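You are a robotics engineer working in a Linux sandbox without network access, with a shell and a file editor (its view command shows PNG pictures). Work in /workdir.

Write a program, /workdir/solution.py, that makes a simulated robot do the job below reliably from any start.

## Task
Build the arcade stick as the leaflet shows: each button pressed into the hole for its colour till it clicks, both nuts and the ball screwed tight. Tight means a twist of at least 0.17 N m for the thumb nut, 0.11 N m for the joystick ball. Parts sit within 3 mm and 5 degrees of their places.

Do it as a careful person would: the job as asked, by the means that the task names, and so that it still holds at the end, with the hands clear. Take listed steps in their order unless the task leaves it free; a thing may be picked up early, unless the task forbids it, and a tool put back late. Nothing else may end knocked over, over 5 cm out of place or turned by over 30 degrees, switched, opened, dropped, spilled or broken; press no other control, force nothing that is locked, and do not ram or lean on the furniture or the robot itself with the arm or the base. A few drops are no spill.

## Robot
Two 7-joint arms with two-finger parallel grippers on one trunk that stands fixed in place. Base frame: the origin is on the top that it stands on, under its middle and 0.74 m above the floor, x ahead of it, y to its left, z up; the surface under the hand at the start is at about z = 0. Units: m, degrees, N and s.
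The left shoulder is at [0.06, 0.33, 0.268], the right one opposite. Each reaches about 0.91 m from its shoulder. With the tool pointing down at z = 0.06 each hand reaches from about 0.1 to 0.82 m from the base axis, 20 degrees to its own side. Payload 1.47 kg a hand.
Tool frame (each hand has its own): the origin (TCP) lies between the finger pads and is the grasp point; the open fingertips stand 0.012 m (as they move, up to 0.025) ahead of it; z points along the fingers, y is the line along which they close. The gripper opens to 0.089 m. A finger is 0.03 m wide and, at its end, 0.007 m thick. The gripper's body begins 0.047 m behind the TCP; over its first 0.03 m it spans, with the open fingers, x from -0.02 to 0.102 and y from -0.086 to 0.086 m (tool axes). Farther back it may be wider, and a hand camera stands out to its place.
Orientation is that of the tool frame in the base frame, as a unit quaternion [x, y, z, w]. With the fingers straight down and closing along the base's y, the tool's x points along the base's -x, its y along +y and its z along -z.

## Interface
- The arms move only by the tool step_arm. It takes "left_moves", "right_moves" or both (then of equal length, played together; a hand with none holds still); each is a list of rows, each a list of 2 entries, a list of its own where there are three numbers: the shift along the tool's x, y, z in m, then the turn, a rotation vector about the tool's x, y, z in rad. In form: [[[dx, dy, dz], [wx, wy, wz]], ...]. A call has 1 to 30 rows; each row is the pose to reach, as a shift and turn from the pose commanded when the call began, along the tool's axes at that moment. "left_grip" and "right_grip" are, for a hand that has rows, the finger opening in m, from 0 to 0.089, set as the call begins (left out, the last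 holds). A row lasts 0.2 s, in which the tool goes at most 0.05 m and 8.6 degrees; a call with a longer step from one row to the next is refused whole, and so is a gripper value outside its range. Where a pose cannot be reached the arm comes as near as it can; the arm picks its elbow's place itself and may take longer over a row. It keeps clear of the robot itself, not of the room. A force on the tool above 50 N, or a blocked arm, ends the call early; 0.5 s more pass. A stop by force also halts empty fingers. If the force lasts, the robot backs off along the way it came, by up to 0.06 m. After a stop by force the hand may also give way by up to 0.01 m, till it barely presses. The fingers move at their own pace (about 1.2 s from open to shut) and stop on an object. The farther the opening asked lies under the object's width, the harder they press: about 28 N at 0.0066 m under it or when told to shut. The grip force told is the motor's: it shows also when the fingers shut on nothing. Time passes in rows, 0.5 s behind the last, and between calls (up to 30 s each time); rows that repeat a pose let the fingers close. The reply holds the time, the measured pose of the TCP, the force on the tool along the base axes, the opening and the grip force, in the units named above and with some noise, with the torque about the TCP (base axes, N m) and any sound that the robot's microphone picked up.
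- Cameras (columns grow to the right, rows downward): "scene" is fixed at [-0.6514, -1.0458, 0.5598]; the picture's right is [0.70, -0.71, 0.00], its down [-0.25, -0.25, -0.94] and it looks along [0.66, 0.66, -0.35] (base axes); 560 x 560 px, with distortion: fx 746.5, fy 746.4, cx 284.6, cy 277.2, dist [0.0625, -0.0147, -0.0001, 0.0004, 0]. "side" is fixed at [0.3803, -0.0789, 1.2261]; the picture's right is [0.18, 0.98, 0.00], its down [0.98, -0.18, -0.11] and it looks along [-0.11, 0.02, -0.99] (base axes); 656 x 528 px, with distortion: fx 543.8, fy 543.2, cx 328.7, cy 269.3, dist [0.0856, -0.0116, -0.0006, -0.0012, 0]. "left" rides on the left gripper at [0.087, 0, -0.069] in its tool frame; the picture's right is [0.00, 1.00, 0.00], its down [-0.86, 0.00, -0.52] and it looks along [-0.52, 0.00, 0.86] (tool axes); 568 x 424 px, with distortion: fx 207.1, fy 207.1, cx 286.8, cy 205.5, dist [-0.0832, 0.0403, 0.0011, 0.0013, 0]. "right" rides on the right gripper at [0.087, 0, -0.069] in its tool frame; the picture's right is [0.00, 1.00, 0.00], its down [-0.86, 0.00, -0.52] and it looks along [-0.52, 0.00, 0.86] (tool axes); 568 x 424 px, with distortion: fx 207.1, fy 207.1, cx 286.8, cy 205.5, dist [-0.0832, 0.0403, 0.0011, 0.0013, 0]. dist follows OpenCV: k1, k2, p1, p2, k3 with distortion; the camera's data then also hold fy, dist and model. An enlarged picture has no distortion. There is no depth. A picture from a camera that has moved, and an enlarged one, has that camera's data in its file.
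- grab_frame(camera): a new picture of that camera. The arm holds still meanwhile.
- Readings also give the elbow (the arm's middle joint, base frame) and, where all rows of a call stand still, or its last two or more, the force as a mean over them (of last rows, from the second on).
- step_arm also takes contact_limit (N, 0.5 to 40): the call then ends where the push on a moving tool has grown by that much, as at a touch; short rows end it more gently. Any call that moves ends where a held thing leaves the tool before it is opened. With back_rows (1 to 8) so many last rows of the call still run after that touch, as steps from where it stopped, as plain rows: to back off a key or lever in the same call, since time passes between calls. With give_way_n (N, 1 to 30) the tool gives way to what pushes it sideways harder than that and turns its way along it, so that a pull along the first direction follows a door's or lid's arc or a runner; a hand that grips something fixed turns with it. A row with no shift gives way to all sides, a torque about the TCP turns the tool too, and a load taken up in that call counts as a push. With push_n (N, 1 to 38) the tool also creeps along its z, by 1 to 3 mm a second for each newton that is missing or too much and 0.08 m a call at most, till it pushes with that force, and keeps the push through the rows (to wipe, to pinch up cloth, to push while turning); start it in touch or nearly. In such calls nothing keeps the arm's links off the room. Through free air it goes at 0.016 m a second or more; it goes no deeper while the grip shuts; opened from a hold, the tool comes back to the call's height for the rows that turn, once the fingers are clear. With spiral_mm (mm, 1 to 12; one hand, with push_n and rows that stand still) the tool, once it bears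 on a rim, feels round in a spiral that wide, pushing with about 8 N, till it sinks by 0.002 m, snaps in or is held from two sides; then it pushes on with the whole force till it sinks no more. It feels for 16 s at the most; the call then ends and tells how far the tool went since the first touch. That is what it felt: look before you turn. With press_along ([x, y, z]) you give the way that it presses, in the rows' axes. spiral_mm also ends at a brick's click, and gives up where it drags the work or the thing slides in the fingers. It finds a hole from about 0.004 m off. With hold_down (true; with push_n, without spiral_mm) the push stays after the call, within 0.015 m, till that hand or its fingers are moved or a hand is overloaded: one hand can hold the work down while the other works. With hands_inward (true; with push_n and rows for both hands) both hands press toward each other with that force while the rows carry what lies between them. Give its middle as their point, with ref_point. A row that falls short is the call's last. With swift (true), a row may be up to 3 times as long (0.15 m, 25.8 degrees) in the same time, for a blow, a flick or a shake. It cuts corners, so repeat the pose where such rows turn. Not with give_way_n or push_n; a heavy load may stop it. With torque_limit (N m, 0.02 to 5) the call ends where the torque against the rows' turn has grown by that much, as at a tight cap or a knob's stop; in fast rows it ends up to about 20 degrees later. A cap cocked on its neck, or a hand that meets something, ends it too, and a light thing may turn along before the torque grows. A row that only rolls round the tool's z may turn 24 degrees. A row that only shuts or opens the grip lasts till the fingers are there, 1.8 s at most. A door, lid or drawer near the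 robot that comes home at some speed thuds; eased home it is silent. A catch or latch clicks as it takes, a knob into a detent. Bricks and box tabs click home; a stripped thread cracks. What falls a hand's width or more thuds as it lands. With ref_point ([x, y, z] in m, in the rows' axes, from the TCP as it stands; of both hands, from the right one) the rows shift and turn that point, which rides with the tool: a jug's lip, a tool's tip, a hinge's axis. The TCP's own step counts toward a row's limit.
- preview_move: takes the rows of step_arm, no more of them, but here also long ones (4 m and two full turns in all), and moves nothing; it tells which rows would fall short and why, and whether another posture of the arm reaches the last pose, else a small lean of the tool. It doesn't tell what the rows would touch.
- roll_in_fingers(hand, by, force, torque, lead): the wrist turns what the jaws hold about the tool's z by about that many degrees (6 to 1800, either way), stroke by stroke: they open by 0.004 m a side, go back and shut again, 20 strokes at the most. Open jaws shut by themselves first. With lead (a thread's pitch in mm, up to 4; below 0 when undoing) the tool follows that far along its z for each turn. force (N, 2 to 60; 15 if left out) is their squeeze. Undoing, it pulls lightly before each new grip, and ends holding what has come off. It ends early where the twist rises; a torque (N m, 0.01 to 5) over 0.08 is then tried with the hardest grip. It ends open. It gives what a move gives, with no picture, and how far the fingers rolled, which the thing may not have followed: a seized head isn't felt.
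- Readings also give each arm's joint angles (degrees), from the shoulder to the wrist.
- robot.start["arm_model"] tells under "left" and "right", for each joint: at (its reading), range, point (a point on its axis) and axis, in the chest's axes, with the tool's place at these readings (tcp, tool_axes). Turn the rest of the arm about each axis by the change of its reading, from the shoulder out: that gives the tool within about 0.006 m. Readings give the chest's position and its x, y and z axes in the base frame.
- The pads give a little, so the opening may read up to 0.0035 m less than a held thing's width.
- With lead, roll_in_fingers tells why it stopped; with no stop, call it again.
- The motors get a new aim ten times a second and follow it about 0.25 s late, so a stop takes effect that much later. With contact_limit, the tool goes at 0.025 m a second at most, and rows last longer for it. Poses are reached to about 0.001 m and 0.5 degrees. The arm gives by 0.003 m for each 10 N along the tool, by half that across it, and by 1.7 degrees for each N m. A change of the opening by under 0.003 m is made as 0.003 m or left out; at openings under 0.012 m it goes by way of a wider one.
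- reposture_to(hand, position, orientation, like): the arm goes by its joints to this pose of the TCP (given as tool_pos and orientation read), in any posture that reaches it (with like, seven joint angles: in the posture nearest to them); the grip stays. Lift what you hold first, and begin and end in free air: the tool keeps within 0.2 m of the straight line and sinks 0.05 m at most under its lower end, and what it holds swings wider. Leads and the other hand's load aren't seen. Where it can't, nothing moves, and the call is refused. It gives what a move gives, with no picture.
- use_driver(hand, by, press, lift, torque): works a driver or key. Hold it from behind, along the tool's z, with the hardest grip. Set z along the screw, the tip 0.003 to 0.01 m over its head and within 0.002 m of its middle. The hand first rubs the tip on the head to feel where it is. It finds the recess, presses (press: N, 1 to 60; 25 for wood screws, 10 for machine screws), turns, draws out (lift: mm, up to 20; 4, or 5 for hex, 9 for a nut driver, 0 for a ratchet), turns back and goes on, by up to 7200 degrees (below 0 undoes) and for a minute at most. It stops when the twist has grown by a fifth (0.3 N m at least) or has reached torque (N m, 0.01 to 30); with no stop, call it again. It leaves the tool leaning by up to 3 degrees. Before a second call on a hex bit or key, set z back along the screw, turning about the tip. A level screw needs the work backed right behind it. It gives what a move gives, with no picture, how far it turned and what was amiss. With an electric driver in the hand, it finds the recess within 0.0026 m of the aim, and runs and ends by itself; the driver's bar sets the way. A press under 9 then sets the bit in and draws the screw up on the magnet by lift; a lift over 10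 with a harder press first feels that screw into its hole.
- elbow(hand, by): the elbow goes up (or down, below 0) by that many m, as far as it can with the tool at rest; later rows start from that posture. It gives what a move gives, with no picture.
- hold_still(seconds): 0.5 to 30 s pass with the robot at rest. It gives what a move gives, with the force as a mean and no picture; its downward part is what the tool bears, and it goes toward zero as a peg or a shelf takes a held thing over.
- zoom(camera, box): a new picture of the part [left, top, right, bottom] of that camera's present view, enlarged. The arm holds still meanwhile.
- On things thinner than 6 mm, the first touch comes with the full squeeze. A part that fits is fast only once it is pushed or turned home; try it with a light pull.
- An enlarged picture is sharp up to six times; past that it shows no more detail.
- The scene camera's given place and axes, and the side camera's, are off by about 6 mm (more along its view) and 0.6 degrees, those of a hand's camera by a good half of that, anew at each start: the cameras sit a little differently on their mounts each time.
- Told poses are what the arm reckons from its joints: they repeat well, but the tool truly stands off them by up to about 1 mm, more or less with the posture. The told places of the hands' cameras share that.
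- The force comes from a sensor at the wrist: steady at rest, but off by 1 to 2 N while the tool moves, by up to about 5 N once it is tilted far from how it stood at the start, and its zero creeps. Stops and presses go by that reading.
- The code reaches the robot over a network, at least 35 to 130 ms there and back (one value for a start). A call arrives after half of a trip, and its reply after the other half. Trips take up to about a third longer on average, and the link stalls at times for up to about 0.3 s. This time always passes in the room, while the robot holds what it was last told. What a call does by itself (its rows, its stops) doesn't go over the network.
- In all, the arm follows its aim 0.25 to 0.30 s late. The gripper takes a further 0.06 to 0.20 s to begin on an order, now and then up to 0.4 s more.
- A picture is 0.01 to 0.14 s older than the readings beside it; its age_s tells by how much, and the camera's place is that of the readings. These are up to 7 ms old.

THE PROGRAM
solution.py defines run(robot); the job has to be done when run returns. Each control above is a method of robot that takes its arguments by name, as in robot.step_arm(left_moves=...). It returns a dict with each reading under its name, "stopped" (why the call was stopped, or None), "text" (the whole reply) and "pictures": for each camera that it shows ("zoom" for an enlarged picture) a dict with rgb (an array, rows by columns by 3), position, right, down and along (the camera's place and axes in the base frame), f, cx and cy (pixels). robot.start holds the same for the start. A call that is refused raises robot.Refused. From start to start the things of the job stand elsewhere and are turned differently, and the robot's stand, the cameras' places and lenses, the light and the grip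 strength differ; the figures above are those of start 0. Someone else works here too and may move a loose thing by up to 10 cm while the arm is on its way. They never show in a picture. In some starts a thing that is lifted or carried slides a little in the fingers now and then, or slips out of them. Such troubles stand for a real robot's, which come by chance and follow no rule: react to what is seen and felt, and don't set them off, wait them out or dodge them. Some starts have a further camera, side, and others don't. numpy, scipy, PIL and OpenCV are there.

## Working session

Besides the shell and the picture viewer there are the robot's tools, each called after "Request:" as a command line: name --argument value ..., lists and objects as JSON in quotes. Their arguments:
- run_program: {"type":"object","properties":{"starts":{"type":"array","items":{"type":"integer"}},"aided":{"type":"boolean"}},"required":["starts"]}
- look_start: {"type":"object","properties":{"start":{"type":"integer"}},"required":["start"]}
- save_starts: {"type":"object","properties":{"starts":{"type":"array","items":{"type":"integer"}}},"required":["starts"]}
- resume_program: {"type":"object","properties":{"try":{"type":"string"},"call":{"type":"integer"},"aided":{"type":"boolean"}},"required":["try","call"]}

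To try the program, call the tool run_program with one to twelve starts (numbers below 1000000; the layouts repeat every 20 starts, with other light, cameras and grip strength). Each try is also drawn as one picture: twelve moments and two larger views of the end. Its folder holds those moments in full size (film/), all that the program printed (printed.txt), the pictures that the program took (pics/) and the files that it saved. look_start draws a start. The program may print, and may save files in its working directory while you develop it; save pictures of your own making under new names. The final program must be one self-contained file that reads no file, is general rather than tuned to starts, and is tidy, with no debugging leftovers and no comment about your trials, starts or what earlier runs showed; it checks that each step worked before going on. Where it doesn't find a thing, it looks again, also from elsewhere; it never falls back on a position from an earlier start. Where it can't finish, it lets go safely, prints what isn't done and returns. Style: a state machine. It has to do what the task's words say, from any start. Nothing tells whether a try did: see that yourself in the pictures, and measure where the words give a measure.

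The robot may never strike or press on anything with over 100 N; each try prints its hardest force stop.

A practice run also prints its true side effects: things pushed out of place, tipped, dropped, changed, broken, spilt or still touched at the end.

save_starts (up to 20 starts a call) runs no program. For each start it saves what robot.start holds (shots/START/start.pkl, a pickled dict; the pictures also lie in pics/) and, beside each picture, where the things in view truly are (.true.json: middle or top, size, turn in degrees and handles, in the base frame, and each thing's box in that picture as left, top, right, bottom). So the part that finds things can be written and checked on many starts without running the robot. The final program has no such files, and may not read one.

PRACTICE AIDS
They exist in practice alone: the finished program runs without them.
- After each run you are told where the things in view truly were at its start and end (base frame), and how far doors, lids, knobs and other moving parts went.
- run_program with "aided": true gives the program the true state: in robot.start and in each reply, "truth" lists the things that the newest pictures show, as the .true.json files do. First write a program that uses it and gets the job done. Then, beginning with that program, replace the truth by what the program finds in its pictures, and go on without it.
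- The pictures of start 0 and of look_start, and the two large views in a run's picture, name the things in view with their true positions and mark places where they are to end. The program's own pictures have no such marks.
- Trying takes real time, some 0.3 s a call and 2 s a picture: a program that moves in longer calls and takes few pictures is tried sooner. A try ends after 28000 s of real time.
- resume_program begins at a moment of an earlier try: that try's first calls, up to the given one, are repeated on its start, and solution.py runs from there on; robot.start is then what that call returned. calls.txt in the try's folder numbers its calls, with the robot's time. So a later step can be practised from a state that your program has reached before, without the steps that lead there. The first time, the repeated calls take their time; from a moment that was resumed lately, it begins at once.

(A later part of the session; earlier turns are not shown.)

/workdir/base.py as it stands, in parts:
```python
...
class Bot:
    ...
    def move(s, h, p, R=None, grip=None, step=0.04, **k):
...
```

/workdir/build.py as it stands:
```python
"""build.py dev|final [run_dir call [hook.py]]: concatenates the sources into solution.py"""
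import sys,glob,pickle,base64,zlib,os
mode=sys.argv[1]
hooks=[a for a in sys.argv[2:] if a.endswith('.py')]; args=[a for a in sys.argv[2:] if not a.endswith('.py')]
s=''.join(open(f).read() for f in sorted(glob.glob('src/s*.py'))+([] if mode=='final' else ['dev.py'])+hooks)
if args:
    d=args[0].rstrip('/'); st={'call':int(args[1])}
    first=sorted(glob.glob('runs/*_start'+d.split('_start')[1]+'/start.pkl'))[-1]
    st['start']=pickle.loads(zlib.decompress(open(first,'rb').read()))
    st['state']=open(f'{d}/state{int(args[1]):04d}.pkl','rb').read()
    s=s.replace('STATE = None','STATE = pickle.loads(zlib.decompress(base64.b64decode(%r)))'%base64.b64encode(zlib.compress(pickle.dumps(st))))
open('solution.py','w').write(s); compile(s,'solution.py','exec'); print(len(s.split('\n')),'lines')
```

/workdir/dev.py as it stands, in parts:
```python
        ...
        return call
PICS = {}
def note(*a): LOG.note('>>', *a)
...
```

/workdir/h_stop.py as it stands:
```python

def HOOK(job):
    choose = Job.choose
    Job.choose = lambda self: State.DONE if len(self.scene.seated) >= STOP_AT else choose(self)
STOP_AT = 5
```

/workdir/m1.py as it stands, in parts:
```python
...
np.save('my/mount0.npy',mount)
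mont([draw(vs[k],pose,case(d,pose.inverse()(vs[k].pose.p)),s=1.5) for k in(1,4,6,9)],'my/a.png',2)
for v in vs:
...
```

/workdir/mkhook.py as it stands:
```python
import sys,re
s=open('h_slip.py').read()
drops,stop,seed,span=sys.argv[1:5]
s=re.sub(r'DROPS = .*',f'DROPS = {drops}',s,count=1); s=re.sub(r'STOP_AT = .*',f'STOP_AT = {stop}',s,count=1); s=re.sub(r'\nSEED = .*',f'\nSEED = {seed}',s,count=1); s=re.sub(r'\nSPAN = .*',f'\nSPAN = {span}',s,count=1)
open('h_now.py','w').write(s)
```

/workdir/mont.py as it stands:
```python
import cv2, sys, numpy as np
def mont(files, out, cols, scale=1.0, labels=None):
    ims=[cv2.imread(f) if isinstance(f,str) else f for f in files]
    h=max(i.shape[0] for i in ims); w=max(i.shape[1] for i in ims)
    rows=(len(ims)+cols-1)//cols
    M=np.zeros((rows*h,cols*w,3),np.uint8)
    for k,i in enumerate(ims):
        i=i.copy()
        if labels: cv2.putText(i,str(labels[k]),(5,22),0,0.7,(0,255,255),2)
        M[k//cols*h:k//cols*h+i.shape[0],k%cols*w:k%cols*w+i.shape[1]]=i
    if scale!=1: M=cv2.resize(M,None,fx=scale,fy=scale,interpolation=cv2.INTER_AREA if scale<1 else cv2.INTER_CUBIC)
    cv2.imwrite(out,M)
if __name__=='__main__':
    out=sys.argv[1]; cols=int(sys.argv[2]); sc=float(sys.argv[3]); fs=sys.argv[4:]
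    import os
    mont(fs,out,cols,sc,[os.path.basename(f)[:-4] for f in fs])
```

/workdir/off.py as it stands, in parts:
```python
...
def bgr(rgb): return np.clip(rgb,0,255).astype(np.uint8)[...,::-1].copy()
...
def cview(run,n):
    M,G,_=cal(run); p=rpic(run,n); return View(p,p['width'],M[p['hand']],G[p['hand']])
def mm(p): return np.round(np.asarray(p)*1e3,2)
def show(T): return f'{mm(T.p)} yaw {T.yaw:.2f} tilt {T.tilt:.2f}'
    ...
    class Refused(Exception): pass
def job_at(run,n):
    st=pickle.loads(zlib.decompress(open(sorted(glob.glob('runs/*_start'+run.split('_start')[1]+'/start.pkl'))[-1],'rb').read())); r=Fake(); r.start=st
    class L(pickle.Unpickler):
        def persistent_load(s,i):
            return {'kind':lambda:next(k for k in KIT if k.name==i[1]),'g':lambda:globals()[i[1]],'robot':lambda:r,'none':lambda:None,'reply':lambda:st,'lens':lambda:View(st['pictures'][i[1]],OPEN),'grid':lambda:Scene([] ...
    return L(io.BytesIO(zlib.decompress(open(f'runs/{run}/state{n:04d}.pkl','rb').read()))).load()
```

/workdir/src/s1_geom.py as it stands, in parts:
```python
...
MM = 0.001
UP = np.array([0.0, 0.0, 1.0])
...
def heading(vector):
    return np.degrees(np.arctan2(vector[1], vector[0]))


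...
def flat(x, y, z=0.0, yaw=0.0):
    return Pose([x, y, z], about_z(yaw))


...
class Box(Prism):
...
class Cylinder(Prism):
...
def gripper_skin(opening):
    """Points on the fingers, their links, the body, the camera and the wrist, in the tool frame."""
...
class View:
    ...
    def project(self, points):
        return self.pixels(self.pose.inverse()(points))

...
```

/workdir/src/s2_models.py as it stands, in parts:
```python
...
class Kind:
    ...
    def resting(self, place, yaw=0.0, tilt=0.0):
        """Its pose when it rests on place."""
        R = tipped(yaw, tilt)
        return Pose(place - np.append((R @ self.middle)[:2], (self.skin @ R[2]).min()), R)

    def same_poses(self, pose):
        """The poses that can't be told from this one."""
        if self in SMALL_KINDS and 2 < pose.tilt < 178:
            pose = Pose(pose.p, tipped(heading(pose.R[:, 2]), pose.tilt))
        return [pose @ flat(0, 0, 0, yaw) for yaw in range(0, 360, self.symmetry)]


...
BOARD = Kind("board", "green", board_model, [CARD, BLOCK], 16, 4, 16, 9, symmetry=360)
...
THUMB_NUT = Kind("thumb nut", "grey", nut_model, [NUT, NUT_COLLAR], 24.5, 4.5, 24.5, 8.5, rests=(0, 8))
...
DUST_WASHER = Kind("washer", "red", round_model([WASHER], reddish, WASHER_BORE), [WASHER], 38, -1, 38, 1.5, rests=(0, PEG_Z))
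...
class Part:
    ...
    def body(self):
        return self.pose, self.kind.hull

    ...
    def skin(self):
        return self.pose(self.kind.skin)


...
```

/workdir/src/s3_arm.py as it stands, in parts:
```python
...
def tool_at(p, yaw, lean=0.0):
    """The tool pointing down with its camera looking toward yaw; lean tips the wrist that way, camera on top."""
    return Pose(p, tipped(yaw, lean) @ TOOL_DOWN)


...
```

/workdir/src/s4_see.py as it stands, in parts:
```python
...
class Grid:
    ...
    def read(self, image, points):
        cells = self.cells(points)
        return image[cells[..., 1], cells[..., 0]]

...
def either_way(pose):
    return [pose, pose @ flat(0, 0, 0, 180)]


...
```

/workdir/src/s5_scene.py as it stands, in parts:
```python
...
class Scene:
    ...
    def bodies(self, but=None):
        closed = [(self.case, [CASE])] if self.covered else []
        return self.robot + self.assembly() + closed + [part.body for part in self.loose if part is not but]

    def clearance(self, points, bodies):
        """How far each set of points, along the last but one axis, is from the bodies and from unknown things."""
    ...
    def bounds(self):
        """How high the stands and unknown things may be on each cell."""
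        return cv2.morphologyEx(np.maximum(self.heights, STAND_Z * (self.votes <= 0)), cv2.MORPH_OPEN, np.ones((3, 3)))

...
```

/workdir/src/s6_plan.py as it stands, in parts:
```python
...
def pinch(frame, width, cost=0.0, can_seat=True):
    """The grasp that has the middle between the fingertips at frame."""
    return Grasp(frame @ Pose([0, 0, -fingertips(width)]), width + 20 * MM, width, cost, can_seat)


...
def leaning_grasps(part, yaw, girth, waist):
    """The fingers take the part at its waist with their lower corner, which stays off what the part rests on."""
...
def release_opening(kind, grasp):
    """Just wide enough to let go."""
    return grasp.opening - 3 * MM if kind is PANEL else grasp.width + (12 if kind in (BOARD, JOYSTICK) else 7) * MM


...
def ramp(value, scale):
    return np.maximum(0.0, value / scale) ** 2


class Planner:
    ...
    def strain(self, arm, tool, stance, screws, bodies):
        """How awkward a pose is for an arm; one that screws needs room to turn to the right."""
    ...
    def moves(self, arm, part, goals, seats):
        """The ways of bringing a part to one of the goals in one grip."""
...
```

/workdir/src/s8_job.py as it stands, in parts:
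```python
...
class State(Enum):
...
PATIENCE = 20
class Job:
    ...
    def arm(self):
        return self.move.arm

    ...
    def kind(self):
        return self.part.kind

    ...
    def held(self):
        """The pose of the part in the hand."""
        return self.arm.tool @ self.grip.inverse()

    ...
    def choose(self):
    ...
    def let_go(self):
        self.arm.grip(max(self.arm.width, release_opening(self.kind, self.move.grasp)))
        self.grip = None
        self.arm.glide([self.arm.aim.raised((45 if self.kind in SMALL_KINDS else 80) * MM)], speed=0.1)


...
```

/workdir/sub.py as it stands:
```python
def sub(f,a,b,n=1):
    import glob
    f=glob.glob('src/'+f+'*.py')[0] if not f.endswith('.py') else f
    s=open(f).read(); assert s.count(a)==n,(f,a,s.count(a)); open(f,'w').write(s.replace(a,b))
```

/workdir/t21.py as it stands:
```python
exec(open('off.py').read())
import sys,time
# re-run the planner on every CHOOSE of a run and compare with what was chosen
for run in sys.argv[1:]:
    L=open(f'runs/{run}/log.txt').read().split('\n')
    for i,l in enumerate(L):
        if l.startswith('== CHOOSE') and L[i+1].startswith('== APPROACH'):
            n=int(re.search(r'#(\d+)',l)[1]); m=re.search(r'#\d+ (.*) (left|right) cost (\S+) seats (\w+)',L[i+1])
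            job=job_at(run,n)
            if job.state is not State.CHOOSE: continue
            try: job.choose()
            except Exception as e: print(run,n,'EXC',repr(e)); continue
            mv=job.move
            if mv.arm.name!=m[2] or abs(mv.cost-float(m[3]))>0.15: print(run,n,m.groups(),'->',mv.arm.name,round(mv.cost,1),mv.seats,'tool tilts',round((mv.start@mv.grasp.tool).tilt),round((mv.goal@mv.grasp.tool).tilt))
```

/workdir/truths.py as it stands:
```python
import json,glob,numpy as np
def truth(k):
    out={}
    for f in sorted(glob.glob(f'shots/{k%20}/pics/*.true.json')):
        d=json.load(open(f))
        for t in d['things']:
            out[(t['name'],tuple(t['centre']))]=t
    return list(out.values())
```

```bash
cd /workdir && cat > e7.py <<'E'
from sub import sub
sub('s6','''    for yaw in (0, 180) if kind is BOARD else (0,):
        yield pinch(tool_at(UP * kind.tips * MM, yaw), kind.width * MM)
        yield from leaning_grasps(part, yaw, kind.girth, kind.waist)
''','''    waist = UPTURNED_NUT_WAIST if kind is THUMB_NUT and part.pose.tilt > 120 else kind.waist
    for yaw in (0, 180) if kind is BOARD else (0,):
        yield pinch(tool_at(UP * kind.tips * MM, yaw), kind.width * MM)
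        yield from leaning_grasps(part, yaw, kind.girth, waist)
''')
sub('s6','''RELAY_COST = 3.0
''','''UPTURNED_NUT_WAIST = 5.5
RELAY_COST = 3.0
''')
E
python3 e7.py; cat > t25.py <<'E'
exec(open('off.py').read())
import sys
def explain(job):
    mv=job.move; P=job.planner; S=job.scene
    print(mv.arm.name,'cost',round(mv.cost,1),'seats',mv.seats,'grasp',round(mv.grasp.cost,2),show(mv.start),'->',show(mv.goal))
    for pose,op in ((mv.start,mv.grasp.opening),(mv.goal,release_opening(job.kind,mv.grasp))):
        tool=pose@mv.grasp.tool; skin=gripper_skin(op); pts=tool(skin); bodies=S.bodies(but=job.part)
        k,u=S.clearance(pts[:,None],bodies); body=pts[skin[:,2]<-.04]
        print('  tool',show(tool),'low',mm(pts[:,2].min()),'bodylow',mm(body[:,2].min()),'known',mm(k.min()),mm(skin[k.argmin()]),mm(pts[k.argmin()]),'unknown',mm(u.min()),'under',np.any(body[:,2]<S.grid.read(S.bounds(),body)),'strain',round(P.strain(mv.arm,tool,mv.grasp.stance,False,bodies),1))
if __name__=='__main__':
  for a in sys.argv[1:]:
    run,n=a.split(':'); job=job_at(run,int(n)); job.choose(); explain(job)
E
python3 t25.py 070_start190:329 070_start190:360 070_start190:390 069_start190:416; grep -v "fit\|prev\|zoom" runs/070_start190/log.txt | sed -n 1,75p | cut -c1-150
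```

```text
right cost 16.9 seats False grasp 0.5 [339.19  13.94  11.21] yaw 98.35 tilt 89.92 -> [263.72 -94.27  12.33] yaw -42.40 tilt 90.00
  tool [331.5    7.62  30.57] yaw 8.03 tilt 165.00 low 0.41 bodylow 61.47 known 9.36 [ 14.   -59.76 -14.62] [337.83  62.99  60.16] unknown 51.47 under False strain 0.0
  tool [ 270.02 -100.02   32.36] yaw 137.60 tilt 179.92 low 7.75 bodylow 79.3 known 49.54 [ 76.32 -20.   -47.  ] [200.22 -63.37  79.46] unknown 85.7 under False strain 0.1
right cost 13.8 seats False grasp 1.1 [264.62 -91.86  16.  ] yaw -43.20 tilt 88.54 -> [ 270. -100.    0.] yaw -105.15 tilt 0.00
  tool [ 281.53 -107.74   30.73] yaw 136.80 tilt 120.00 low 5.61 bodylow 20.45 known 15.37 [-39.    21.06 -76.2 ] [ 358.26 -150.92   35.05] unknown 69.55 under True strain 1.4
  tool [273.69 -86.36  23.56] yaw 74.85 tilt 151.46 low -5.44 bodylow 16.12 known 12.42 [102.   -38.67 -80.  ] [269.76  47.13  45.11] unknown 72.07 under False strain 0.0
left cost 20.7 seats False grasp 1.1 [ 270.06 -102.05   12.26] yaw 0.00 tilt 180.00 -> [528.75 408.41  12.33] yaw -81.53 tilt 90.00
  tool [ 256.57 -102.05   26.2 ] yaw 0.00 tilt 120.00 low 1.09 bodylow 15.92 known 10.83 [ -8.77 -66.25 -26.62] [229.13 -35.8   31.91] unknown 113.53 under False strain 1.9
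  tool [526.69 422.2   25.82] yaw 98.47 tilt 150.00 low -3.22 bodylow 15.52 known 100.0 [ -27.49   56.   -120.  ] [576.75 466.24 143.49] unknown 14.77 under False strain 0.0
right cost 13.5 seats False grasp 1.1 [ 276.96 -103.67   11.62] yaw -42.32 tilt 90.14 -> [ 270. -100.    0.] yaw -105.15 tilt 0.00
  tool [259.81 -88.06  26.2 ] yaw -42.32 tilt 120.00 low 1.09 bodylow 15.93 known -0.98 [-39.   -21.06 -61.6 ] [220.12 -23.44  23.23] unknown 115.75 under False strain 1.4
  tool [273.83 -85.87  23.16] yaw 74.85 tilt 149.86 low -5.89 bodylow 12.59 known 11.39 [102.   -38.67 -80.  ] [270.04  48.16  41.12] unknown 68.76 under False strain 0.0
== CHOOSE after #329 
== APPROACH after #329 thumb nut right cost 16.9 seats False stance 0/0 from [322.4  11.6  11.2] yaw -81.7 tilt 90.1 to [ 276.3 -105.7   12.3] yaw 137
#331 510s step l  p 320.2,322.5,200.0 q 5,-42,-3,157,-2,65,-20 F 0,-0,-0 w 37.1/0 
#332 513s repo l  p 265.1,650.1,330.5 q -57,-19,-0,120,-0,80,0 F -0,0,-1 w 37.1/0 
#333 515s step r grip=0.0445 p 220.2,-674.6,329.6 q -66,-19,1,120,0,80,-0 F 0,0,-1 w 44.5/0 
#334 518s repo r  p 323.1,-2.3,199.9 q 47,-14,-1,139,16,46,28 F 0,-1,-1 w 44.5/0 
#336 520s step r  p 331.8,7.7,120.3 q 48,-2,-0,142,22,32,22 F -0,-1,-1 w 44.5/0 
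== LOCATE after #336 
#337 grab r
#339 526s step r lim=8 p 332.1,7.2,65.4 q 48,6,1,144,30,24,15 F 0,-0,-1 w 44.5/0 
== PICK after #340 
#341 528s step r lim=6 p 332.7,7.3,30.9 q 47,12,3,142,35,19,8 F 0,-0,-1 w 44.5/0 
#342 530s step r grip=0.0 p 332.8,7.4,31.2 q 47,12,3,143,35,19,8 F 0,0,-0 w 25.0/28 
#343 531s step r lim=12 p 332.4,6.9,38.4 q 47,11,3,143,34,20,10 F -0,-1,-1 w 25.0/28 
== CARRY after #344 
#346 536s step r  p 284.4,-69.6,36.7 q 42,1,7,152,2,29,-64 F -0,0,-1 w 25.0/28 
#347 538s step r  p 269.1,-101.2,46.4 q 42,-8,6,161,2,26,-92 F -1,0,-1 w 25.0/28 
== SET_DOWN after #347 
#348 540s step r lim=4 p 269.2,-101.0,32.4 q 42,-5,6,162,2,23,-91 F -0,-0,-1 w 24.2/27 stopped in row 1 (right hand): TOUCH
#349 541s step r grip=0.032 p 269.2,-101.0,32.4 q 42,-5,6,162,2,23,-91 F -0,-0,-1 w 32.0/0 
#350 543s step r  p 269.3,-100.5,77.9 q 42,-14,6,160,3,34,-92 F -0,-0,-1 w 32.0/0 
== SEARCH after #350 
#352 545s step r  p 269.4,-100.3,200.8 q 43,-30,5,150,3,61,-92 F -0,-0,-1 w 32.0/0 
#353 547s repo r  p 269.9,-100.6,200.5 q 46,-30,1,150,1,61,-0 F -0,-0,-1 w 32.0/0 
#354 grab r
#356 557s repo r  p 270.2,-100.6,200.1 q 49,-30,-2,150,-1,60,-120 F -0,-0,-1 w 32.0/0 
#357 grab r
>>  add thumb nut [ 277.  -103.5   16.4] yaw -41.6 tilt 91.5
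== CHOOSE after #360 
== APPROACH after #360 thumb nut right cost 13.8 seats False stance 0/0 from [ 277.  -103.5   16.4] yaw 136.8 tilt 91.5 to [ 270. -100.   17.] yaw 74.
#361 571s step r grip=0.0445 p 270.2,-100.6,200.1 q 49,-30,-2,150,-1,60,-120 F -0,0,-1 w 44.1/0 
#362 573s repo r  p 281.6,-108.2,199.7 q 14,-4,-2,139,45,90,-145 F 0,-2,-1 w 44.1/0 
#364 575s step r  p 281.2,-107.8,120.4 q 14,7,-1,141,47,80,-154 F 0,-2,-1 w 44.1/0 
== LOCATE after #364 
#365 grab r
#373 582s step r lim=8 p 283.6,-109.2,59.6 q 14,19,-0,138,49,75,-161 F -0,-2,-2 w 44.1/0 
== PICK after #374 
#375 585s step r lim=6 p 283.3,-109.2,27.4 q 13,25,0,136,50,73,-164 F 0,-2,-2 w 44.1/0 stopped in row 3 (right hand): TOUCH
#376 587s step r grip=0.0 p 283.4,-109.2,27.4 q 13,25,0,136,50,73,-164 F 0,-1,-2 w 23.0/28 
#377 588s step r lim=12 p 283.5,-109.3,34.2 q 13,24,0,137,50,73,-164 F -0,-2,-2 w 23.0/28 
== CARRY after #378 
#380 594s step r  p 275.2,-87.4,35.2 q 26,-3,23,159,3,24,-36 F -0,-0,-1 w 23.0/28 
#381 596s step r  p 273.5,-85.2,38.0 q 30,15,25,134,-17,61,-7 F -1,1,-1 w 23.0/28 
== SET_DOWN after #381 
#382 597s step r lim=4 p 274.2,-84.7,29.2 q 30,16,24,134,-18,60,-6 F -1,1,1 w 23.0/28 stopped in row 1 (right hand): TOUCH
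#383 599s step r grip=0.03 p 274.0,-85.0,29.2 q 30,17,24,134,-18,60,-6 F -1,1,-1 w 30.4/0 
#384 600s step r  p 273.4,-84.8,74.2 q 29,10,26,133,-14,66,-10 F -1,1,-1 w 30.4/0 
== SEARCH after #384 
#386 602s step r  p 273.3,-84.3,200.1 q 29,-4,26,125,-8,86,-18 F -1,1,-1 w 30.4/0 
#387 603s repo r  p 270.8,-99.9,200.2 q 46,-30,1,149,1,60,-1 F -0,0,-1 w 30.4/0 
#388 grab r
>>  add thumb nut [ 270.1 -102.    12.3] yaw 180.0 tilt 180.0
== CHOOSE after #390 
!! TROUBLE choose no grip brings the thumb nut to its seat
== RECOVER after #390 
== CHOOSE after #390 
== SEARCH after #390 
#391 607s repo r  p 270.2,-101.5,200.1 q 46,-30,1,150,1,61,-0 F -0,0,-1 w 30.4/0 
#392 grab r
>>  add thumb nut [ 270.1 -101.9   12.3] yaw 180.0 tilt 180.0
== CHOOSE after #394 
!! TROUBLE choose no grip brings the thumb nut to its seat
== RECOVER after #394 
== CHOOSE after #394 
== SEARCH after #394 
#395 610s repo r  p 270.2,-101.5,200.1 q 46,-30,1,150,1,61,-0 F -0,0,-1 w 30.4/0 
#396 grab r
>>  add thumb nut [ 270.1 -101.9   12.3] yaw 180.0 tilt 180.0
== CHOOSE after #398 
!! TROUBLE choose no grip brings the thumb nut to its seat
== RECOVER after #398 
== CHOOSE after #398 
== SEARCH after #398 
#399 614s repo r  p 270.2,-101.5,200.1 q 46,-30,1,150,1,61,-0 F -0,0,-1 w 30.4/0 
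#400 grab r
```

```bash
cd /workdir && cat > t26.py <<'E'
from off import *
run='070_start190'; ims=[]
for n in (337,354,357,388,392):
    v=cview(run,n); p=v.project(np.array([.382,-.167,.019])); x,y=np.int32(p)
    im=cv2.copyMakeBorder(bgr(v.raw),60,60,60,60,cv2.BORDER_CONSTANT)[max(y+20,0):y+100,max(x+20,0):x+100]
    if im.shape[:2]==(80,80):
        im=cv2.resize(im,None,fx=4,fy=4,interpolation=cv2.INTER_CUBIC); cv2.putText(im,str(n),(5,20),0,.6,(0,255,255),2); ims.append(im)
cv2.imwrite('my/a.png',np.hstack(ims))
E
python3 t26.py; ls runs/070_start190/film | head -20
```

```text
00_507s.png
01_536s.png
02_536s.png
03_571s.png
04_571s.png
05_602s.png
06_602s.png
07_634s.png
08_634s.png
09_668s.png
10_668s.png
11_687s.png
```

View /workdir/my/a.png

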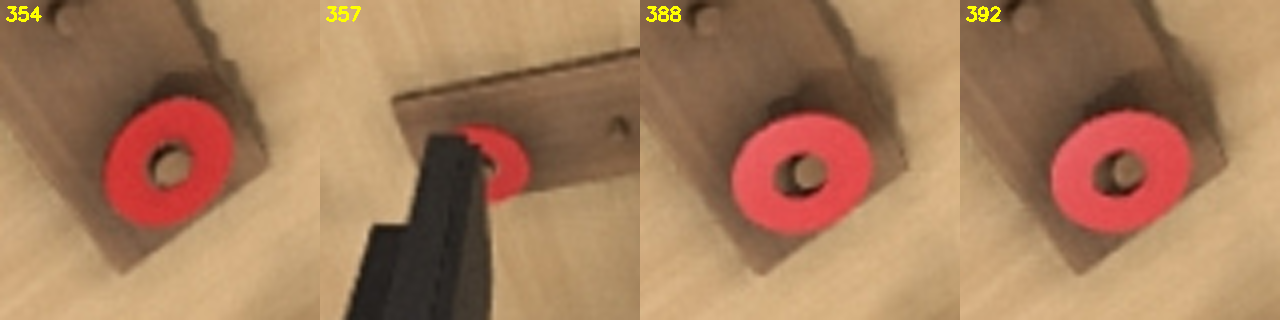

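```bash
cd /workdir && cat > e8.py <<'E'
from sub import sub
sub('s1','''              Box(0.05, 0, 0.07, 0.04, -0.055, -0.047, (5, 2)),
''','''              Box(0.05, 0, 0.07, 0.04, -0.055, -0.047, (5, 2)), Cylinder(0, 0, 0.1, -0.1, -0.077, 20),
''')
E
python3 e8.py; time python3 t21.py 067_start191 067_start189 067_start188 064_start180 064_start181 064_start186 2>&1 | tail -20;python3 t25.py 070_start190:360 070_start190:390 069_start190:416
```

```text
067_start191 848 ('ball', 'right', '0.9', 'True') -> right 1.1 True tool tilts 180 180
067_start188 444 ('start button', 'left', '2.4', 'True') -> left 2.6 True tool tilts 180 180
064_start181 130 ('joystick', 'left', '8.4', 'True') -> left 13.8 False tool tilts 165 165
064_start181 742 ('white button', 'left', '6.4', 'True') -> left 7.0 True tool tilts 180 180
064_start181 769 ('sleeve', 'left', '8.2', 'True') -> right 8.7 False tool tilts 150 150
064_start186 553 ('teal button', 'right', '11.0', 'False') -> left 11.6 False tool tilts 150 150
right cost 13.9 seats False grasp 1.1 [264.62 -91.86  16.  ] yaw -43.20 tilt 88.54 -> [ 270. -100.    0.] yaw -105.15 tilt 0.00
  tool [ 281.53 -107.74   30.73] yaw 136.80 tilt 120.00 low 5.61 bodylow 20.45 known 10.2 [-49.38   7.82 -77.  ] [ 353.49 -164.6    26.46] unknown 69.55 under True strain 1.4
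  tool [273.69 -86.36  23.56] yaw 74.85 tilt 151.46 low -5.44 bodylow 16.12 known 12.42 [102.   -38.67 -80.  ] [269.76  47.13  45.11] unknown 72.07 under False strain 0.0
left cost 20.7 seats False grasp 1.1 [ 270.06 -102.05   12.26] yaw 0.00 tilt 180.00 -> [528.75 408.41  12.33] yaw -81.53 tilt 90.00
  tool [ 256.57 -102.05   26.2 ] yaw 0.00 tilt 120.00 low 1.09 bodylow 15.92 known 10.83 [ -8.77 -66.25 -26.62] [229.13 -35.8   31.91] unknown 113.53 under False strain 1.9
  tool [526.69 422.2   25.82] yaw 98.47 tilt 150.00 low -3.22 bodylow 15.52 known 100.0 [ -27.49   56.   -120.  ] [576.75 466.24 143.49] unknown 14.77 under False strain 0.0
right cost 13.7 seats False grasp 1.1 [ 276.96 -103.67   11.62] yaw -42.32 tilt 90.14 -> [ 270. -100.    0.] yaw -105.15 tilt 0.00
  tool [259.81 -88.06  26.2 ] yaw -42.32 tilt 120.00 low 1.09 bodylow 15.93 known -1.08 [-44.55 -22.7  -77.  ] [209.32 -11.38  26.12] unknown 115.75 under False strain 1.4
  tool [273.83 -85.87  23.16] yaw 74.85 tilt 149.86 low -5.89 bodylow 12.59 known 11.39 [102.   -38.67 -80.  ] [270.04  48.16  41.12] unknown 68.76 under False strain 0.0
real	2m12.110s
user	2m9.988s
sys	0m0.301s
```

```bash
cd /workdir && cat > e9.py <<'E'
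from sub import sub
sub('s6','''            moved = Part(kind, rest)
            onward = min((move.cost for move in self.moves(then, moved, kind.same_poses(seat), True)), default=np.inf)
            is_hard_to_retake = kind is DUST_WASHER
            choices = [(RELAY_COST * (4 if is_hard_to_retake else 1), kind.same_poses(rest))]
            if part.pose.tilt > 45:
                across = heading(rest.p - arm.base) + np.array([90, -90])
                choices.append((5 * RELAY_COST, [kind.resting(rest.p, yaw, 90) @ flat(0, 0, 0, spin)
                                                 for yaw in across for spin in (0, 180)]))
''','''            onward = self.least_cost(then, Part(kind, rest), seat, True)
            is_hard_to_retake = kind is DUST_WASHER
            choices = [(RELAY_COST * (4 if is_hard_to_retake else 1), kind.same_poses(rest))]
            for turn in (90, -90) if part.pose.tilt > 45 else ():
                lying = kind.resting(rest.p, heading(rest.p - arm.base) + turn, 90)
                righting = min(self.least_cost(arm, Part(kind, lying), rest, False), 10 * RELAY_COST)
                choices.append(((2.5 + self.relayed) * RELAY_COST + righting, either_way(lying)))
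''')
sub('s6','''    def relays(self, part, seat):''','''    def least_cost(self, arm, part, goal, seats):
        return min((move.cost for move in self.moves(arm, part, part.kind.same_poses(goal), seats)), default=np.inf)

    def relays(self, part, seat):''')
sub('s6','''        self.failed = []

    def other''','''        self.failed = []  # the arms and tool poses that didn't serve in this step
        self.relayed = 0  # how often its part was put down again

    def other''')
sub('s6','ramp(0.05 + 0.04 * toppled - room, 0.03)','ramp(0.05 + 0.06 * toppled - room, 0.03)')
sub('s8','''        self.last_seen = self.held(self.kind.middle)
        self.let_go()
        return State.SEARCH''','''        self.last_seen = self.held(self.kind.middle)
        self.let_go()
        self.planner.relayed += 1
        return State.SEARCH if self.planner.relayed < PATIENCE else State.STOP''')
sub('s8','self.planner.failed, self.scout.lost = [], None','self.planner.failed, self.planner.relayed, self.scout.lost = [], 0, None')
E
python3 e9.py; sed -i 's/^def job_at(run,n):/Planner.relayed=0\ndef job_at(run,n):/' off.py; sed -i 's/^PICS = {}/PICS = {}\nPlanner.relayed = 0/' dev.py; time python3 t25.py 070_start190:329 070_start190:360 070_start190:390 069_start190:416
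```

```text
right cost 13.6 seats False grasp 0.5 [339.19  13.94  11.21] yaw 98.35 tilt 89.92 -> [ 243.7  -114.3    12.33] yaw -42.14 tilt 90.00
  tool [331.5    7.62  30.57] yaw 8.03 tilt 165.00 low 0.41 bodylow 61.47 known 9.36 [ 14.   -59.76 -14.62] [337.83  62.99  60.16] unknown 51.47 under False strain 0.0
  tool [ 250.02 -120.02   32.36] yaw 137.86 tilt 179.92 low 7.75 bodylow 79.3 known 49.54 [ 76.32  20.   -47.  ] [206.89 -54.03  79.46] unknown 100.98 under False strain 0.1
left cost 13.4 seats False grasp 0.5 [264.62 -91.86  16.  ] yaw 136.80 tilt 88.54 -> [416.01 673.99  12.33] yaw -108.43 tilt 90.00
  tool [270.81 -97.68  36.2 ] yaw -43.20 tilt 180.00 low 12.82 bodylow 83.2 known 53.39 [-39.   0. -47.] [242.39 -70.98  83.2 ] unknown 78.84 under False strain 0.0
  tool [409.64 680.36  32.3 ] yaw 135.00 tilt 178.54 low 7.33 bodylow 76.69 known 100.0 [ -27.49   56.   -120.  ] [466.51 702.68 152.96] unknown 81.88 under False strain 0.1
left cost 16.6 seats False grasp 1.1 [ 270.06 -102.05   12.26] yaw 0.00 tilt 180.00 -> [403.99 686.01  12.33] yaw -45.00 tilt 90.00
  tool [ 256.57 -102.05   26.2 ] yaw 0.00 tilt 120.00 low 1.09 bodylow 15.92 known 10.83 [ -8.77 -66.25 -26.62] [229.13 -35.8   31.91] unknown 113.53 under False strain 1.9
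  tool [394.13 695.87  25.82] yaw 135.00 tilt 150.00 low -3.22 bodylow 15.52 known 100.0 [ -27.49   56.   -120.  ] [408.14 761.06 143.49] unknown 59.69 under False strain 0.0
left cost 13.4 seats False grasp 0.5 [ 276.96 -103.67   11.62] yaw -42.32 tilt 90.14 -> [416.01 673.99  12.33] yaw 135.00 tilt 90.00
  tool [270.67 -97.95  31.62] yaw -42.32 tilt 180.00 low 8.24 bodylow 78.62 known 48.81 [-39.   -21.06 -47.  ] [256.01 -56.12  78.62] unknown 68.62 under False strain 0.0
  tool [410.03 679.97  32.35] yaw -45.00 tilt 179.86 low 7.73 bodylow 79.1 known 100.0 [ -27.49   56.   -120.  ] [351.2  659.6  152.42] unknown 53.48 under False strain 0.1
real	0m15.660s
user	0m15.494s
sys	0m0.078s
```

```bash
cd /workdir && python3 build.py dev runs/070_start190 390 h_stop.py; sed -n '387,389p' runs/070_start190/calls.txt
```

```text
2655 lines
387 605.1 s zoom
388 605.3 s zoom
389 606.8 s reposture_to
```

Request:
resume_program --try "runs/070_start190" --call 388

```text
start 190: the program ran to its end; ended at 968 s after 187 calls; force stops 0; side effects: none; picture: runs/071_start190/film.png
truly, at the start (base frame, m): circuit board middle [0.399, 0.414, 0.015], turned 0.0 degrees; joystick unit middle [0.409, 0.209, 0.039], turned 52.0 degrees; button panel middle [0.193, 0.525, 0.026], turned -92.0 degrees; shaft sleeve middle [0.466, -0.099, 0.015], turned 93.0 degrees; dust washer middle [0.382, -0.167, 0.019], turned -90.0 degrees; thumb nut middle [0.463, 0.102, 0.007], turned -178.0 degrees; thumb nut middle [0.313, 0.005, 0.007], turned -131.0 degrees; orange arcade button middle [0.236, -0.24, 0.015], turned -59.0 degrees; teal arcade button middle [0.22, -0.008, 0.015], turned 148.0 degrees; white arcade button middle [0.105, -0.155, 0.015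], turned -49.0 degrees; purple arcade button middle [0.51, -0.244, 0.015], turned 16.0 degrees; teal arcade button middle [0.154, -0.025, 0.015], turned 177.0 degrees; purple arcade button middle [0.027, -0.228, 0.015], turned -110.0 degrees; orange arcade button middle [0.068, 0.104, 0.015], turned 61.0 degrees; white arcade button middle [0.089, 0.218, 0.015], turned 4.0 degrees; start button middle [0.41, 0.113, 0.015], turned -174.0 degrees
truly, at the end (base frame, m): circuit board middle [0.247, 0.161, 0.018], turned -90.0 degrees; joystick unit middle [0.239, 0.286, 0.047], turned 89.0 degrees; button panel middle [0.247, 0.201, 0.048], turned -91.0 degrees; shaft sleeve middle [0.466, -0.099, 0.015], turned 93.0 degrees; dust washer middle [0.378, -0.167, 0.022], turned -90.0 degrees; thumb nut middle [0.31, 0.323, 0.057], turned 43.0 degrees; thumb nut middle [0.183, 0.08, 0.057], turned -116.0 degrees; orange arcade button middle [0.236, -0.24, 0.015], turned -59.0 degrees; teal arcade button middle [0.22, -0.008, 0.015], turned 148.0 degrees; white arcade button middle [0.105, -0.155, 0.015], turned -49.0 degrees; purple arcade button middle [0.51, -0.244, 0.015], turned 16.0 degrees; teal arcade button middle [0.154, -0.025, 0.015], turned 177.0 degrees; purple arcade button middle [0.027, -0.228, 0.015], turned -110.0 degrees; orange arcade button middle [0.068, 0.104, 0.015], turned 61.0 degrees; white arcade button middle [0.089, 0.218, 0.015], turned 4.0 degrees; start button middle [0.41, 0.113, 0.015], turned -174.0 degrees
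CARRY: the left hand was stopped short: stopped in row 11 (left hand): the held thing left the tool; the commanded pose is now the measured one
calls 577 time 968s cpu 39s hues ['orange', 'teal', 'grey', 'purple', 'teal', 'purple', 'orange', 'grey']
```

```bash
cd /workdir && grep -n "^== [AC][PH]\|TROUBLE\|add\|fit check\|leant" runs/071_start190/log.txt | cut -c1-200 | head -40
```

```text
1:== CHOOSE after #390 
2:== APPROACH after #390 thumb nut left cost 16.6 seats False stance 0/0 from [ 270.1 -102.    12.3] yaw 0.0 tilt 180.0 to [404.  686.   12.3] yaw -45.0 tilt 90.0
37:!! TROUBLE carry the left hand was stopped short: stopped in row 11 (left hand): the held thing left the tool; the commanded pose is now the measured one
50:>>  add thumb nut [470.8 425.5  12.4] yaw 180.0 tilt 180.0
52:== CHOOSE after #421 
53:== APPROACH after #421 thumb nut left cost 16.5 seats False stance 0/0 from [470.8 425.5  12.4] yaw 60.0 tilt 180.0 to [404.  686.   12.3] yaw -45.0 tilt 90.0
93:>>  add thumb nut [402.3 685.2  12.4] yaw -21.7 tilt 89.2
94:== CHOOSE after #444 
95:== APPROACH after #444 thumb nut left cost 8.4 seats False stance 0/0 from [402.3 685.2  12.4] yaw 136.6 tilt 89.2 to [410. 680.   0.] yaw -135.1 tilt 0.0
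138:>>  add thumb nut [413.1 681.2  -0.6] yaw 0.0 tilt 0.0
139:== CHOOSE after #470 
140:== APPROACH after #470 thumb nut left cost 0.9 seats True stance 0/0 from [413.1 681.2  -0.6] yaw -105.0 tilt 0.0 to [186.7  77.8  50.8] yaw -165.1 tilt 0.0
296:== CHECK after #569 foot [ 2.8 -2.7  0.7]
300:>>  fit check thumb nut [183.1  79.3  49.9] yaw -164.8 tilt 0.0 moved [ 3.  -3.1 -0. ] sup 0.95 n 63
307:>>  fit check thumb nut [182.6  78.9  49.6] yaw -165.5 tilt 0.0 moved [ 1.1 -0.3 -0.4] sup 0.98 n 65
```

```bash
cd /workdir && cp -r src bak/src_072 && python3 mkhook.py '{"board":1,"joystick":1,"thumb nut": 4, "start button": 2, "orange button": 2, "teal button": 1, "white button": 2, "purple button": 1, "sleeve": 2, "washer": 3, "ball": 2}' 99 5 '(0.05, 1.0)' && python3 build.py dev h_now.py
```

```text
2674 lines
```

Request:
run_program --starts '[196,197,198,199]'

```text
start 196: the program ran to its end; ended at 1322 s after 817 calls; force stops 0; side effects: none; picture: runs/072_start196/film.png
truly, at the start (base frame, m): circuit board middle [0.474, 0.466, 0.016], turned 111.0 degrees; joystick unit middle [0.465, 0.169, 0.039], turned -28.0 degrees; button panel middle [0.223, 0.476, 0.026], turned -83.0 degrees; shaft sleeve middle [0.173, 0.017, 0.015], turned 114.0 degrees; dust washer middle [0.454, -0.225, 0.019], turned -90.0 degrees; thumb nut middle [0.397, -0.205, 0.007], turned 125.0 degrees; thumb nut middle [0.583, -0.195, 0.007], turned -142.0 degrees; orange arcade button middle [0.314, -0.115, 0.015], turned -124.0 degrees; teal arcade button middle [0.102, -0.085, 0.015], turned 34.0 degrees; white arcade button middle [0.536, -0.122, 0.015], turned -46.0 degrees; purple arcade button middle [0.085, 0.127, 0.015], turned -121.0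 degrees; teal arcade button middle [0.322, -0.21, 0.015], turned -40.0 degrees; purple arcade button middle [0.449, 0.075, 0.015], turned -49.0 degrees; orange arcade button middle [0.545, -0.005, 0.015], turned 40.0 degrees; white arcade button middle [0.139, 0.243, 0.015], turned 148.0 degrees; start button middle [0.389, -0.057, 0.015], turned 133.0 degrees
truly, at the end (base frame, m): 
CARRY: the left hand was stopped short: dropped
CARRY: the left hand was stopped short: dropped
CARRY: step_arm was refused: row 1 steps farther than a row can; nothing moved
CARRY: the left hand was stopped short: dropped
CARRY: the left hand was stopped short: dropped
CARRY: the left hand was stopped short: dropped
PICK: the fingers met something on their way to the thumb nut
PICK: the fingers met something on their way to the thumb nut
PICK: the fingers met something on their way to the thumb nut
LOCATE: the left hand was stopped short: stopped in row 3 (left hand): the force on the tool changed by as much as was asked; the commanded pose now lies on the row's line, as far along as the tool got
PICK: the fingers met something on their way to the thumb nut
PICK: the fingers met something on their way to the thumb nut
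PICK: the fingers met something on their way to the thumb nut
PICK: the fingers met something on their way to the thumb nut
PICK: the fingers met something on their way to the thumb nut
PICK: the fingers met something on their way to the thumb nut
PICK: the fingers met something on their way to the thumb nut
PICK: the fingers met something on their way to the thumb nut
PICK: the fingers met something on their way to the thumb nut
PICK: the fingers met something on their way to the thumb nut
PICK: the fingers met something on their way to the thumb nut
PICK: the fingers met something on their way to the thumb nut
PICK: the fingers met something on their way to the thumb nut
PICK: the fingers met something on their way to the thumb nut
PICK: the fingers met something on their way to the thumb nut
PICK: the fingers met something on their way to the thumb nut
PICK: the fingers met something on their way to the thumb nut
Not done: thumb nut, start button, orange button, teal button, white button, purple button, teal button, purple button, orange button, white button, sleeve, washer, ball
calls 817 time 1322s cpu 284s hues ['orange', 'teal', 'grey', 'purple', 'teal', 'purple', 'orange', 'grey']

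start 197: the program ran to its end; ended at 3118 s after 1463 calls; force stops 0; side effects: none; picture: runs/072_start197/film.png
truly, at the start (base frame, m): circuit board middle [0.507, 0.458, 0.018], turned 179.0 degrees; joystick unit middle [0.135, 0.096, 0.039], turned 3.0 degrees; button panel middle [0.305, 0.497, 0.026], turned -100.0 degrees; shaft sleeve middle [0.215, -0.058, 0.015], turned -173.0 degrees; dust washer middle [0.432, -0.232, 0.019], turned -94.0 degrees; thumb nut middle [0.058, -0.232, 0.007], turned 61.0 degrees; thumb nut middle [0.187, -0.192, 0.007], turned 95.0 degrees; orange arcade button middle [0.476, 0.15, 0.015], turned -148.0 degrees; teal arcade button middle [0.292, -0.125, 0.015], turned -158.0 degrees; white arcade button middle [0.34, -0.263, 0.015], turned -97.0 degrees; purple arcade button middle [0.385, -0.348, 0.015], turned -45.0 degrees; teal arcade button middle [0.113, 0.008, 0.015], turned -161.0 degrees; purple arcade button middle [0.259, -0.043, 0.015], turned 16.0 degrees; orange arcade button middle [0.28, -0.261, 0.015], turned -147.0 degrees; white arcade button middle [0.597, -0.1, 0.015], turned 121.0 degrees; start button middle [0.447, 0.047, 0.015], turned 33.0 degrees
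truly, at the end (base frame, m): circuit board middle [0.297, 0.112, 0.018], turned -90.0 degrees; joystick unit middle [0.289, 0.236, 0.047], turned 180.0 degrees; button panel middle [0.297, 0.151, 0.048], turned -90.0 degrees; shaft sleeve middle [0.215, -0.058, 0.015], turned -173.0 degrees; dust washer middle [0.433, -0.232, 0.019], turned -96.0 degrees; thumb nut middle [0.359, 0.273, 0.057], turned 79.0 degrees; thumb nut middle [0.235, 0.029, 0.057], turned -157.0 degrees; orange arcade button middle [0.302, 0.166, 0.046], turned -89.0 degrees; teal arcade button middle [0.314, -0.014, -0.013], turned 63.0 degrees; white arcade button middle [0.34, -0.263, 0.015], turned -97.0 degrees; purple arcade button middle [0.385, -0.348, 0.015], turned -45.0 degrees; teal arcade button middle [0.113, 0.008, 0.015], turned -161.0 degrees; purple arcade button middle [0.259, -0.043, 0.015], turned 16.0 degrees; orange arcade button middle [0.09, 0.171, 0.015], turned -103.0 degrees; white arcade button middle [0.597, -0.1, 0.015], turned 121.0 degrees; start button middle [0.349, 0.186, 0.046], turned 100.0 degrees
CARRY: the left hand was stopped short: dropped
CARRY: the left hand was stopped short: dropped
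CARRY: the right hand was stopped short: dropped
CARRY: the left hand was stopped short: dropped
CARRY: the left hand was stopped short: dropped
LOCATE: the thumb nut is not where it was
CARRY: the left hand was stopped short: dropped
PICK: the fingers met something on their way to the thumb nut
PICK: the fingers met something on their way to the thumb nut
PICK: the fingers met something on their way to the thumb nut
CARRY: the left hand was stopped short: dropped
CARRY: the left hand was stopped short: dropped
CARRY: the right hand was stopped short: dropped
CARRY: the left hand was stopped short: dropped
LOCATE: the orange button is not where it was
CARRY: the left hand was stopped short: dropped
LOCATE: the teal button is not where it was
LOCATE: the teal button is not where it was
LOCATE: the teal button is not where it was
LOCATE: the teal button is not where it was
LOCATE: the teal button is not where it was
LOCATE: the teal button is not where it was
LOCATE: the teal button is not where it was
LOCATE: the teal button is not where it was
LOCATE: the teal button is not where it was
LOCATE: the teal button is not where it was
LOCATE: the teal button is not where it was
LOCATE: the teal button is not where it was
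LOCATE: the teal button is not where it was
LOCATE: the teal button is not where it was
LOCATE: the teal button is not where it was
LOCATE: the teal button is not where it was
LOCATE: the teal button is not where it was
LOCATE: the teal button is not where it was
LOCATE: the teal button is not where it was
LOCATE: the teal button is not where it was
Not done: teal button, white button, purple button, teal button, purple button, orange button, white button, sleeve, washer, ball
calls 1463 time 3118s cpu 1362s hues ['orange', 'teal', 'grey', 'purple', 'teal', 'purple', 'orange', 'grey']

start 198: the program ran to its end; ended at 3691 s after 1620 calls; force stops 0; side effects: none; picture: runs/072_start198/film.png
truly, at the start (base frame, m): circuit board middle [0.476, 0.302, 0.007], turned 128.0 degrees; joystick unit middle [0.439, 0.111, 0.039], turned 39.0 degrees; button panel middle [0.255, 0.505, 0.026], turned -74.0 degrees; shaft sleeve middle [0.63, -0.104, 0.015], turned -36.0 degrees; dust washer middle [0.456, -0.253, 0.019], turned -90.0 degrees; thumb nut middle [0.3, -0.191, 0.007], turned -62.0 degrees; thumb nut middle [0.34, -0.056, 0.007], turned -166.0 degrees; orange arcade button middle [0.443, -0.319, 0.015], turned 86.0 degrees; teal arcade button middle [0.319, -0.304, 0.015], turned -51.0 degrees; white arcade button middle [0.086, -0.22, 0.015], turned 136.0 degrees; purple arcade button middle [0.231, -0.121, 0.015], turned 36.0 degrees; teal arcade button middle [0.251, -0.027, 0.015], turned -3.0 degrees; purple arcade button middle [0.551, -0.134, 0.015], turned -88.0 degrees; orange arcade button middle [0.298, -0.107, 0.015], turned 93.0 degrees; white arcade button middle [0.172, -0.204, 0.015], turned -47.0 degrees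; start button middle [0.529, 0.174, 0.015], turned 150.0 degrees
truly, at the end (base frame, m): circuit board middle [0.297, 0.111, 0.018], turned -90.0 degrees; joystick unit middle [0.289, 0.236, 0.047], turned 0.0 degrees; button panel middle [0.297, 0.15, 0.048], turned -90.0 degrees; shaft sleeve middle [0.63, -0.104, 0.015], turned -36.0 degrees; dust washer middle [0.456, -0.253, 0.019], turned -90.0 degrees; thumb nut middle [0.358, 0.273, 0.057], turned 92.0 degrees; thumb nut middle [0.235, 0.029, 0.057], turned -145.0 degrees; orange arcade button middle [0.443, -0.319, 0.015], turned 86.0 degrees; teal arcade button middle [0.438, 0.076, -0.006], turned -43.0 degrees; white arcade button middle [0.086, -0.22, 0.015], turned 136.0 degrees; purple arcade button middle [0.311, 0.051, 0.046], turned 46.0 degrees; teal arcade button middle [0.317, 0.127, 0.046], turned 42.0 degrees; purple arcade button middle [0.551, -0.134, 0.015], turned -88.0 degrees; orange arcade button middle [0.301, 0.165, 0.046], turned 144.0 degrees; white arcade button middle [0.317, 0.089, 0.046], turned -131.0 degrees; start button middle [0.348, 0.185, 0.046], turned -128.0 degrees
CARRY: the left hand was stopped short: dropped
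LOCATE: the joystick is not where it was
CARRY: the left hand was stopped short: dropped
CARRY: step_arm was refused: row 1 steps farther than a row can; nothing moved
CARRY: the left hand was stopped short: dropped
CARRY: the left hand was stopped short: dropped
CARRY: the left hand was stopped short: dropped
CARRY: the left hand was stopped short: dropped
CARRY: the left hand was stopped short: dropped
CARRY: the left hand was stopped short: stopped in row 21 (left hand): the held thing left the tool; the commanded pose is now the measured one
LOCATE: the left hand was stopped short: stopped in row 3 (left hand): the arm was blocked (forearm on something outside); the commanded pose is now the measured one
PICK: the fingers met something on their way to the start button
CARRY: the right hand was stopped short: dropped
CARRY: the left hand was stopped short: dropped
CARRY: the right hand was stopped short: dropped
CARRY: the right hand was stopped short: stopped in row 4 (right hand): the held thing left the tool; the commanded pose is now the measured one
LOCATE: the teal button is not where it was
LOCATE: the teal button is not where it was
PICK: the fingers met something on their way to the teal button
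LOCATE: the teal button is not where it was
LOCATE: the teal button is not where it was
CARRY: the right hand was stopped short: dropped
CARRY: step_arm was refused: row 1 steps farther than a row can; nothing moved
CARRY: the right hand was stopped short: dropped
No teal button is to be found.
Not done: teal button, purple button, orange button, white button, sleeve, washer, ball
calls 1620 time 3691s cpu 1818s hues ['orange', 'teal', 'grey', 'purple', 'teal', 'purple', 'orange', 'grey']

start 199: the program ran to its end; ended at 3080 s after 1824 calls; force stops 0; side effects: none; picture: runs/072_start199/film.png
truly, at the start (base frame, m): circuit board middle [0.425, 0.487, 0.017], turned 110.0 degrees; joystick unit middle [0.501, 0.17, 0.039], turned 63.0 degrees; button panel middle [0.259, 0.487, 0.026], turned -86.0 degrees; shaft sleeve middle [0.248, -0.144, 0.015], turned 22.0 degrees; dust washer middle [0.454, -0.225, 0.019], turned -90.0 degrees; thumb nut middle [0.297, -0.365, 0.007], turned 144.0 degrees; thumb nut middle [0.286, -0.081, 0.007], turned 142.0 degrees; orange arcade button middle [0.363, -0.281, 0.015], turned 5.0 degrees; teal arcade button middle [0.355, -0.077, 0.015], turned 4.0 degrees; white arcade button middle [0.216, -0.346, 0.015], turned -145.0 degrees; purple arcade button middle [0.55, -0.221, 0.015], turned -153.0 degrees; teal arcade button middle [0.643, -0.158, 0.015], turned 178.0 degrees; purple arcade button middle [0.139, -0.069, 0.015], turned -61.0 degrees; orange arcade button middle [0.33, -0.133, 0.015], turned -91.0 degrees; white arcade button middle [0.435, 0.067, 0.015], turned 14.0 degrees; start button middle [0.139, -0.237, 0.015], turned -156.0 degrees
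truly, at the end (base frame, m): circuit board middle [0.296, 0.109, 0.018], turned -90.0 degrees; joystick unit middle [0.288, 0.235, 0.047], turned 0.0 degrees; button panel middle [0.295, 0.15, 0.048], turned -90.0 degrees; shaft sleeve middle [0.288, 0.235, 0.06], turned -180.0 degrees; dust washer middle [0.286, 0.138, 0.059], turned -22.0 degrees; thumb nut middle [0.358, 0.272, 0.057], turned -74.0 degrees; thumb nut middle [0.234, 0.028, 0.057], turned 14.0 degrees; orange arcade button middle [0.276, 0.089, 0.046], turned 112.0 degrees; teal arcade button middle [0.316, 0.127, 0.046], turned 120.0 degrees; white arcade button middle [0.27, 0.051, 0.046], turned -143.0 degrees; purple arcade button middle [0.276, 0.127, 0.046], turned -138.0 degrees; teal arcade button middle [0.26, 0.165, 0.046], turned -122.0 degrees; purple arcade button middle [0.31, 0.051, 0.046], turned 54.0 degrees; orange arcade button middle [0.3, 0.165, 0.046], turned -102.0 degrees; white arcade button middle [0.316, 0.089, 0.046], turned 28.0 degrees; start button middle [0.347, 0.185, 0.046], turned -179.0 degrees
CARRY: the left hand was stopped short: dropped
CARRY: the left hand was stopped short: dropped
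CARRY: the left hand was stopped short: dropped
CARRY: the right hand was stopped short: dropped
CARRY: the right hand was stopped short: dropped
CARRY: the right hand was stopped short: dropped
CARRY: the left hand was stopped short: stopped in row 11 (left hand): the held thing left the tool; the commanded pose is now the measured one
CARRY: the right hand was stopped short: dropped
CARRY: the left hand was stopped short: dropped
CARRY: the right hand was stopped short: dropped
CARRY: the left hand was stopped short: dropped
LOCATE: the teal button is not where it was
CARRY: the left hand was stopped short: dropped
CARRY: the right hand was stopped short: dropped
CARRY: the left hand was stopped short: dropped
PICK: the fingers met something on their way to the white button
CARRY: the right hand was stopped short: dropped
CARRY: the left hand was stopped short: dropped
CARRY: the left hand was stopped short: dropped
CARRY: the right hand was stopped short: dropped
LOCATE: the washer is not where it was
PICK: the fingers met something on their way to the washer
LOCATE: the washer is not where it was
PICK: the fingers met something on their way to the washer
PICK: the fingers did not close on the washer as meant
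PICK: the fingers met something on their way to the washer
PICK: the fingers met something on their way to the washer
PICK: the fingers met something on their way to the washer
PICK: the fingers did not close on the washer as meant
PICK: the fingers met something on their way to the washer
PICK: the fingers met something on their way to the washer
PICK: the fingers did not close on the washer as meant
PICK: the fingers met something on their way to the washer
PICK: the fingers met something on their way to the washer
PICK: the fingers met something on their way to the washer
PICK: the fingers met something on their way to the washer
PICK: the fingers met something on their way to the washer
PICK: the fingers met something on their way to the washer
PICK: the fingers met something on their way to the washer
PICK: the fingers met something on their way to the washer
Not done: washer, ball
calls 1824 time 3080s cpu 692s hues ['orange', 'teal', 'grey', 'purple', 'teal', 'purple', 'orange', 'grey']
```

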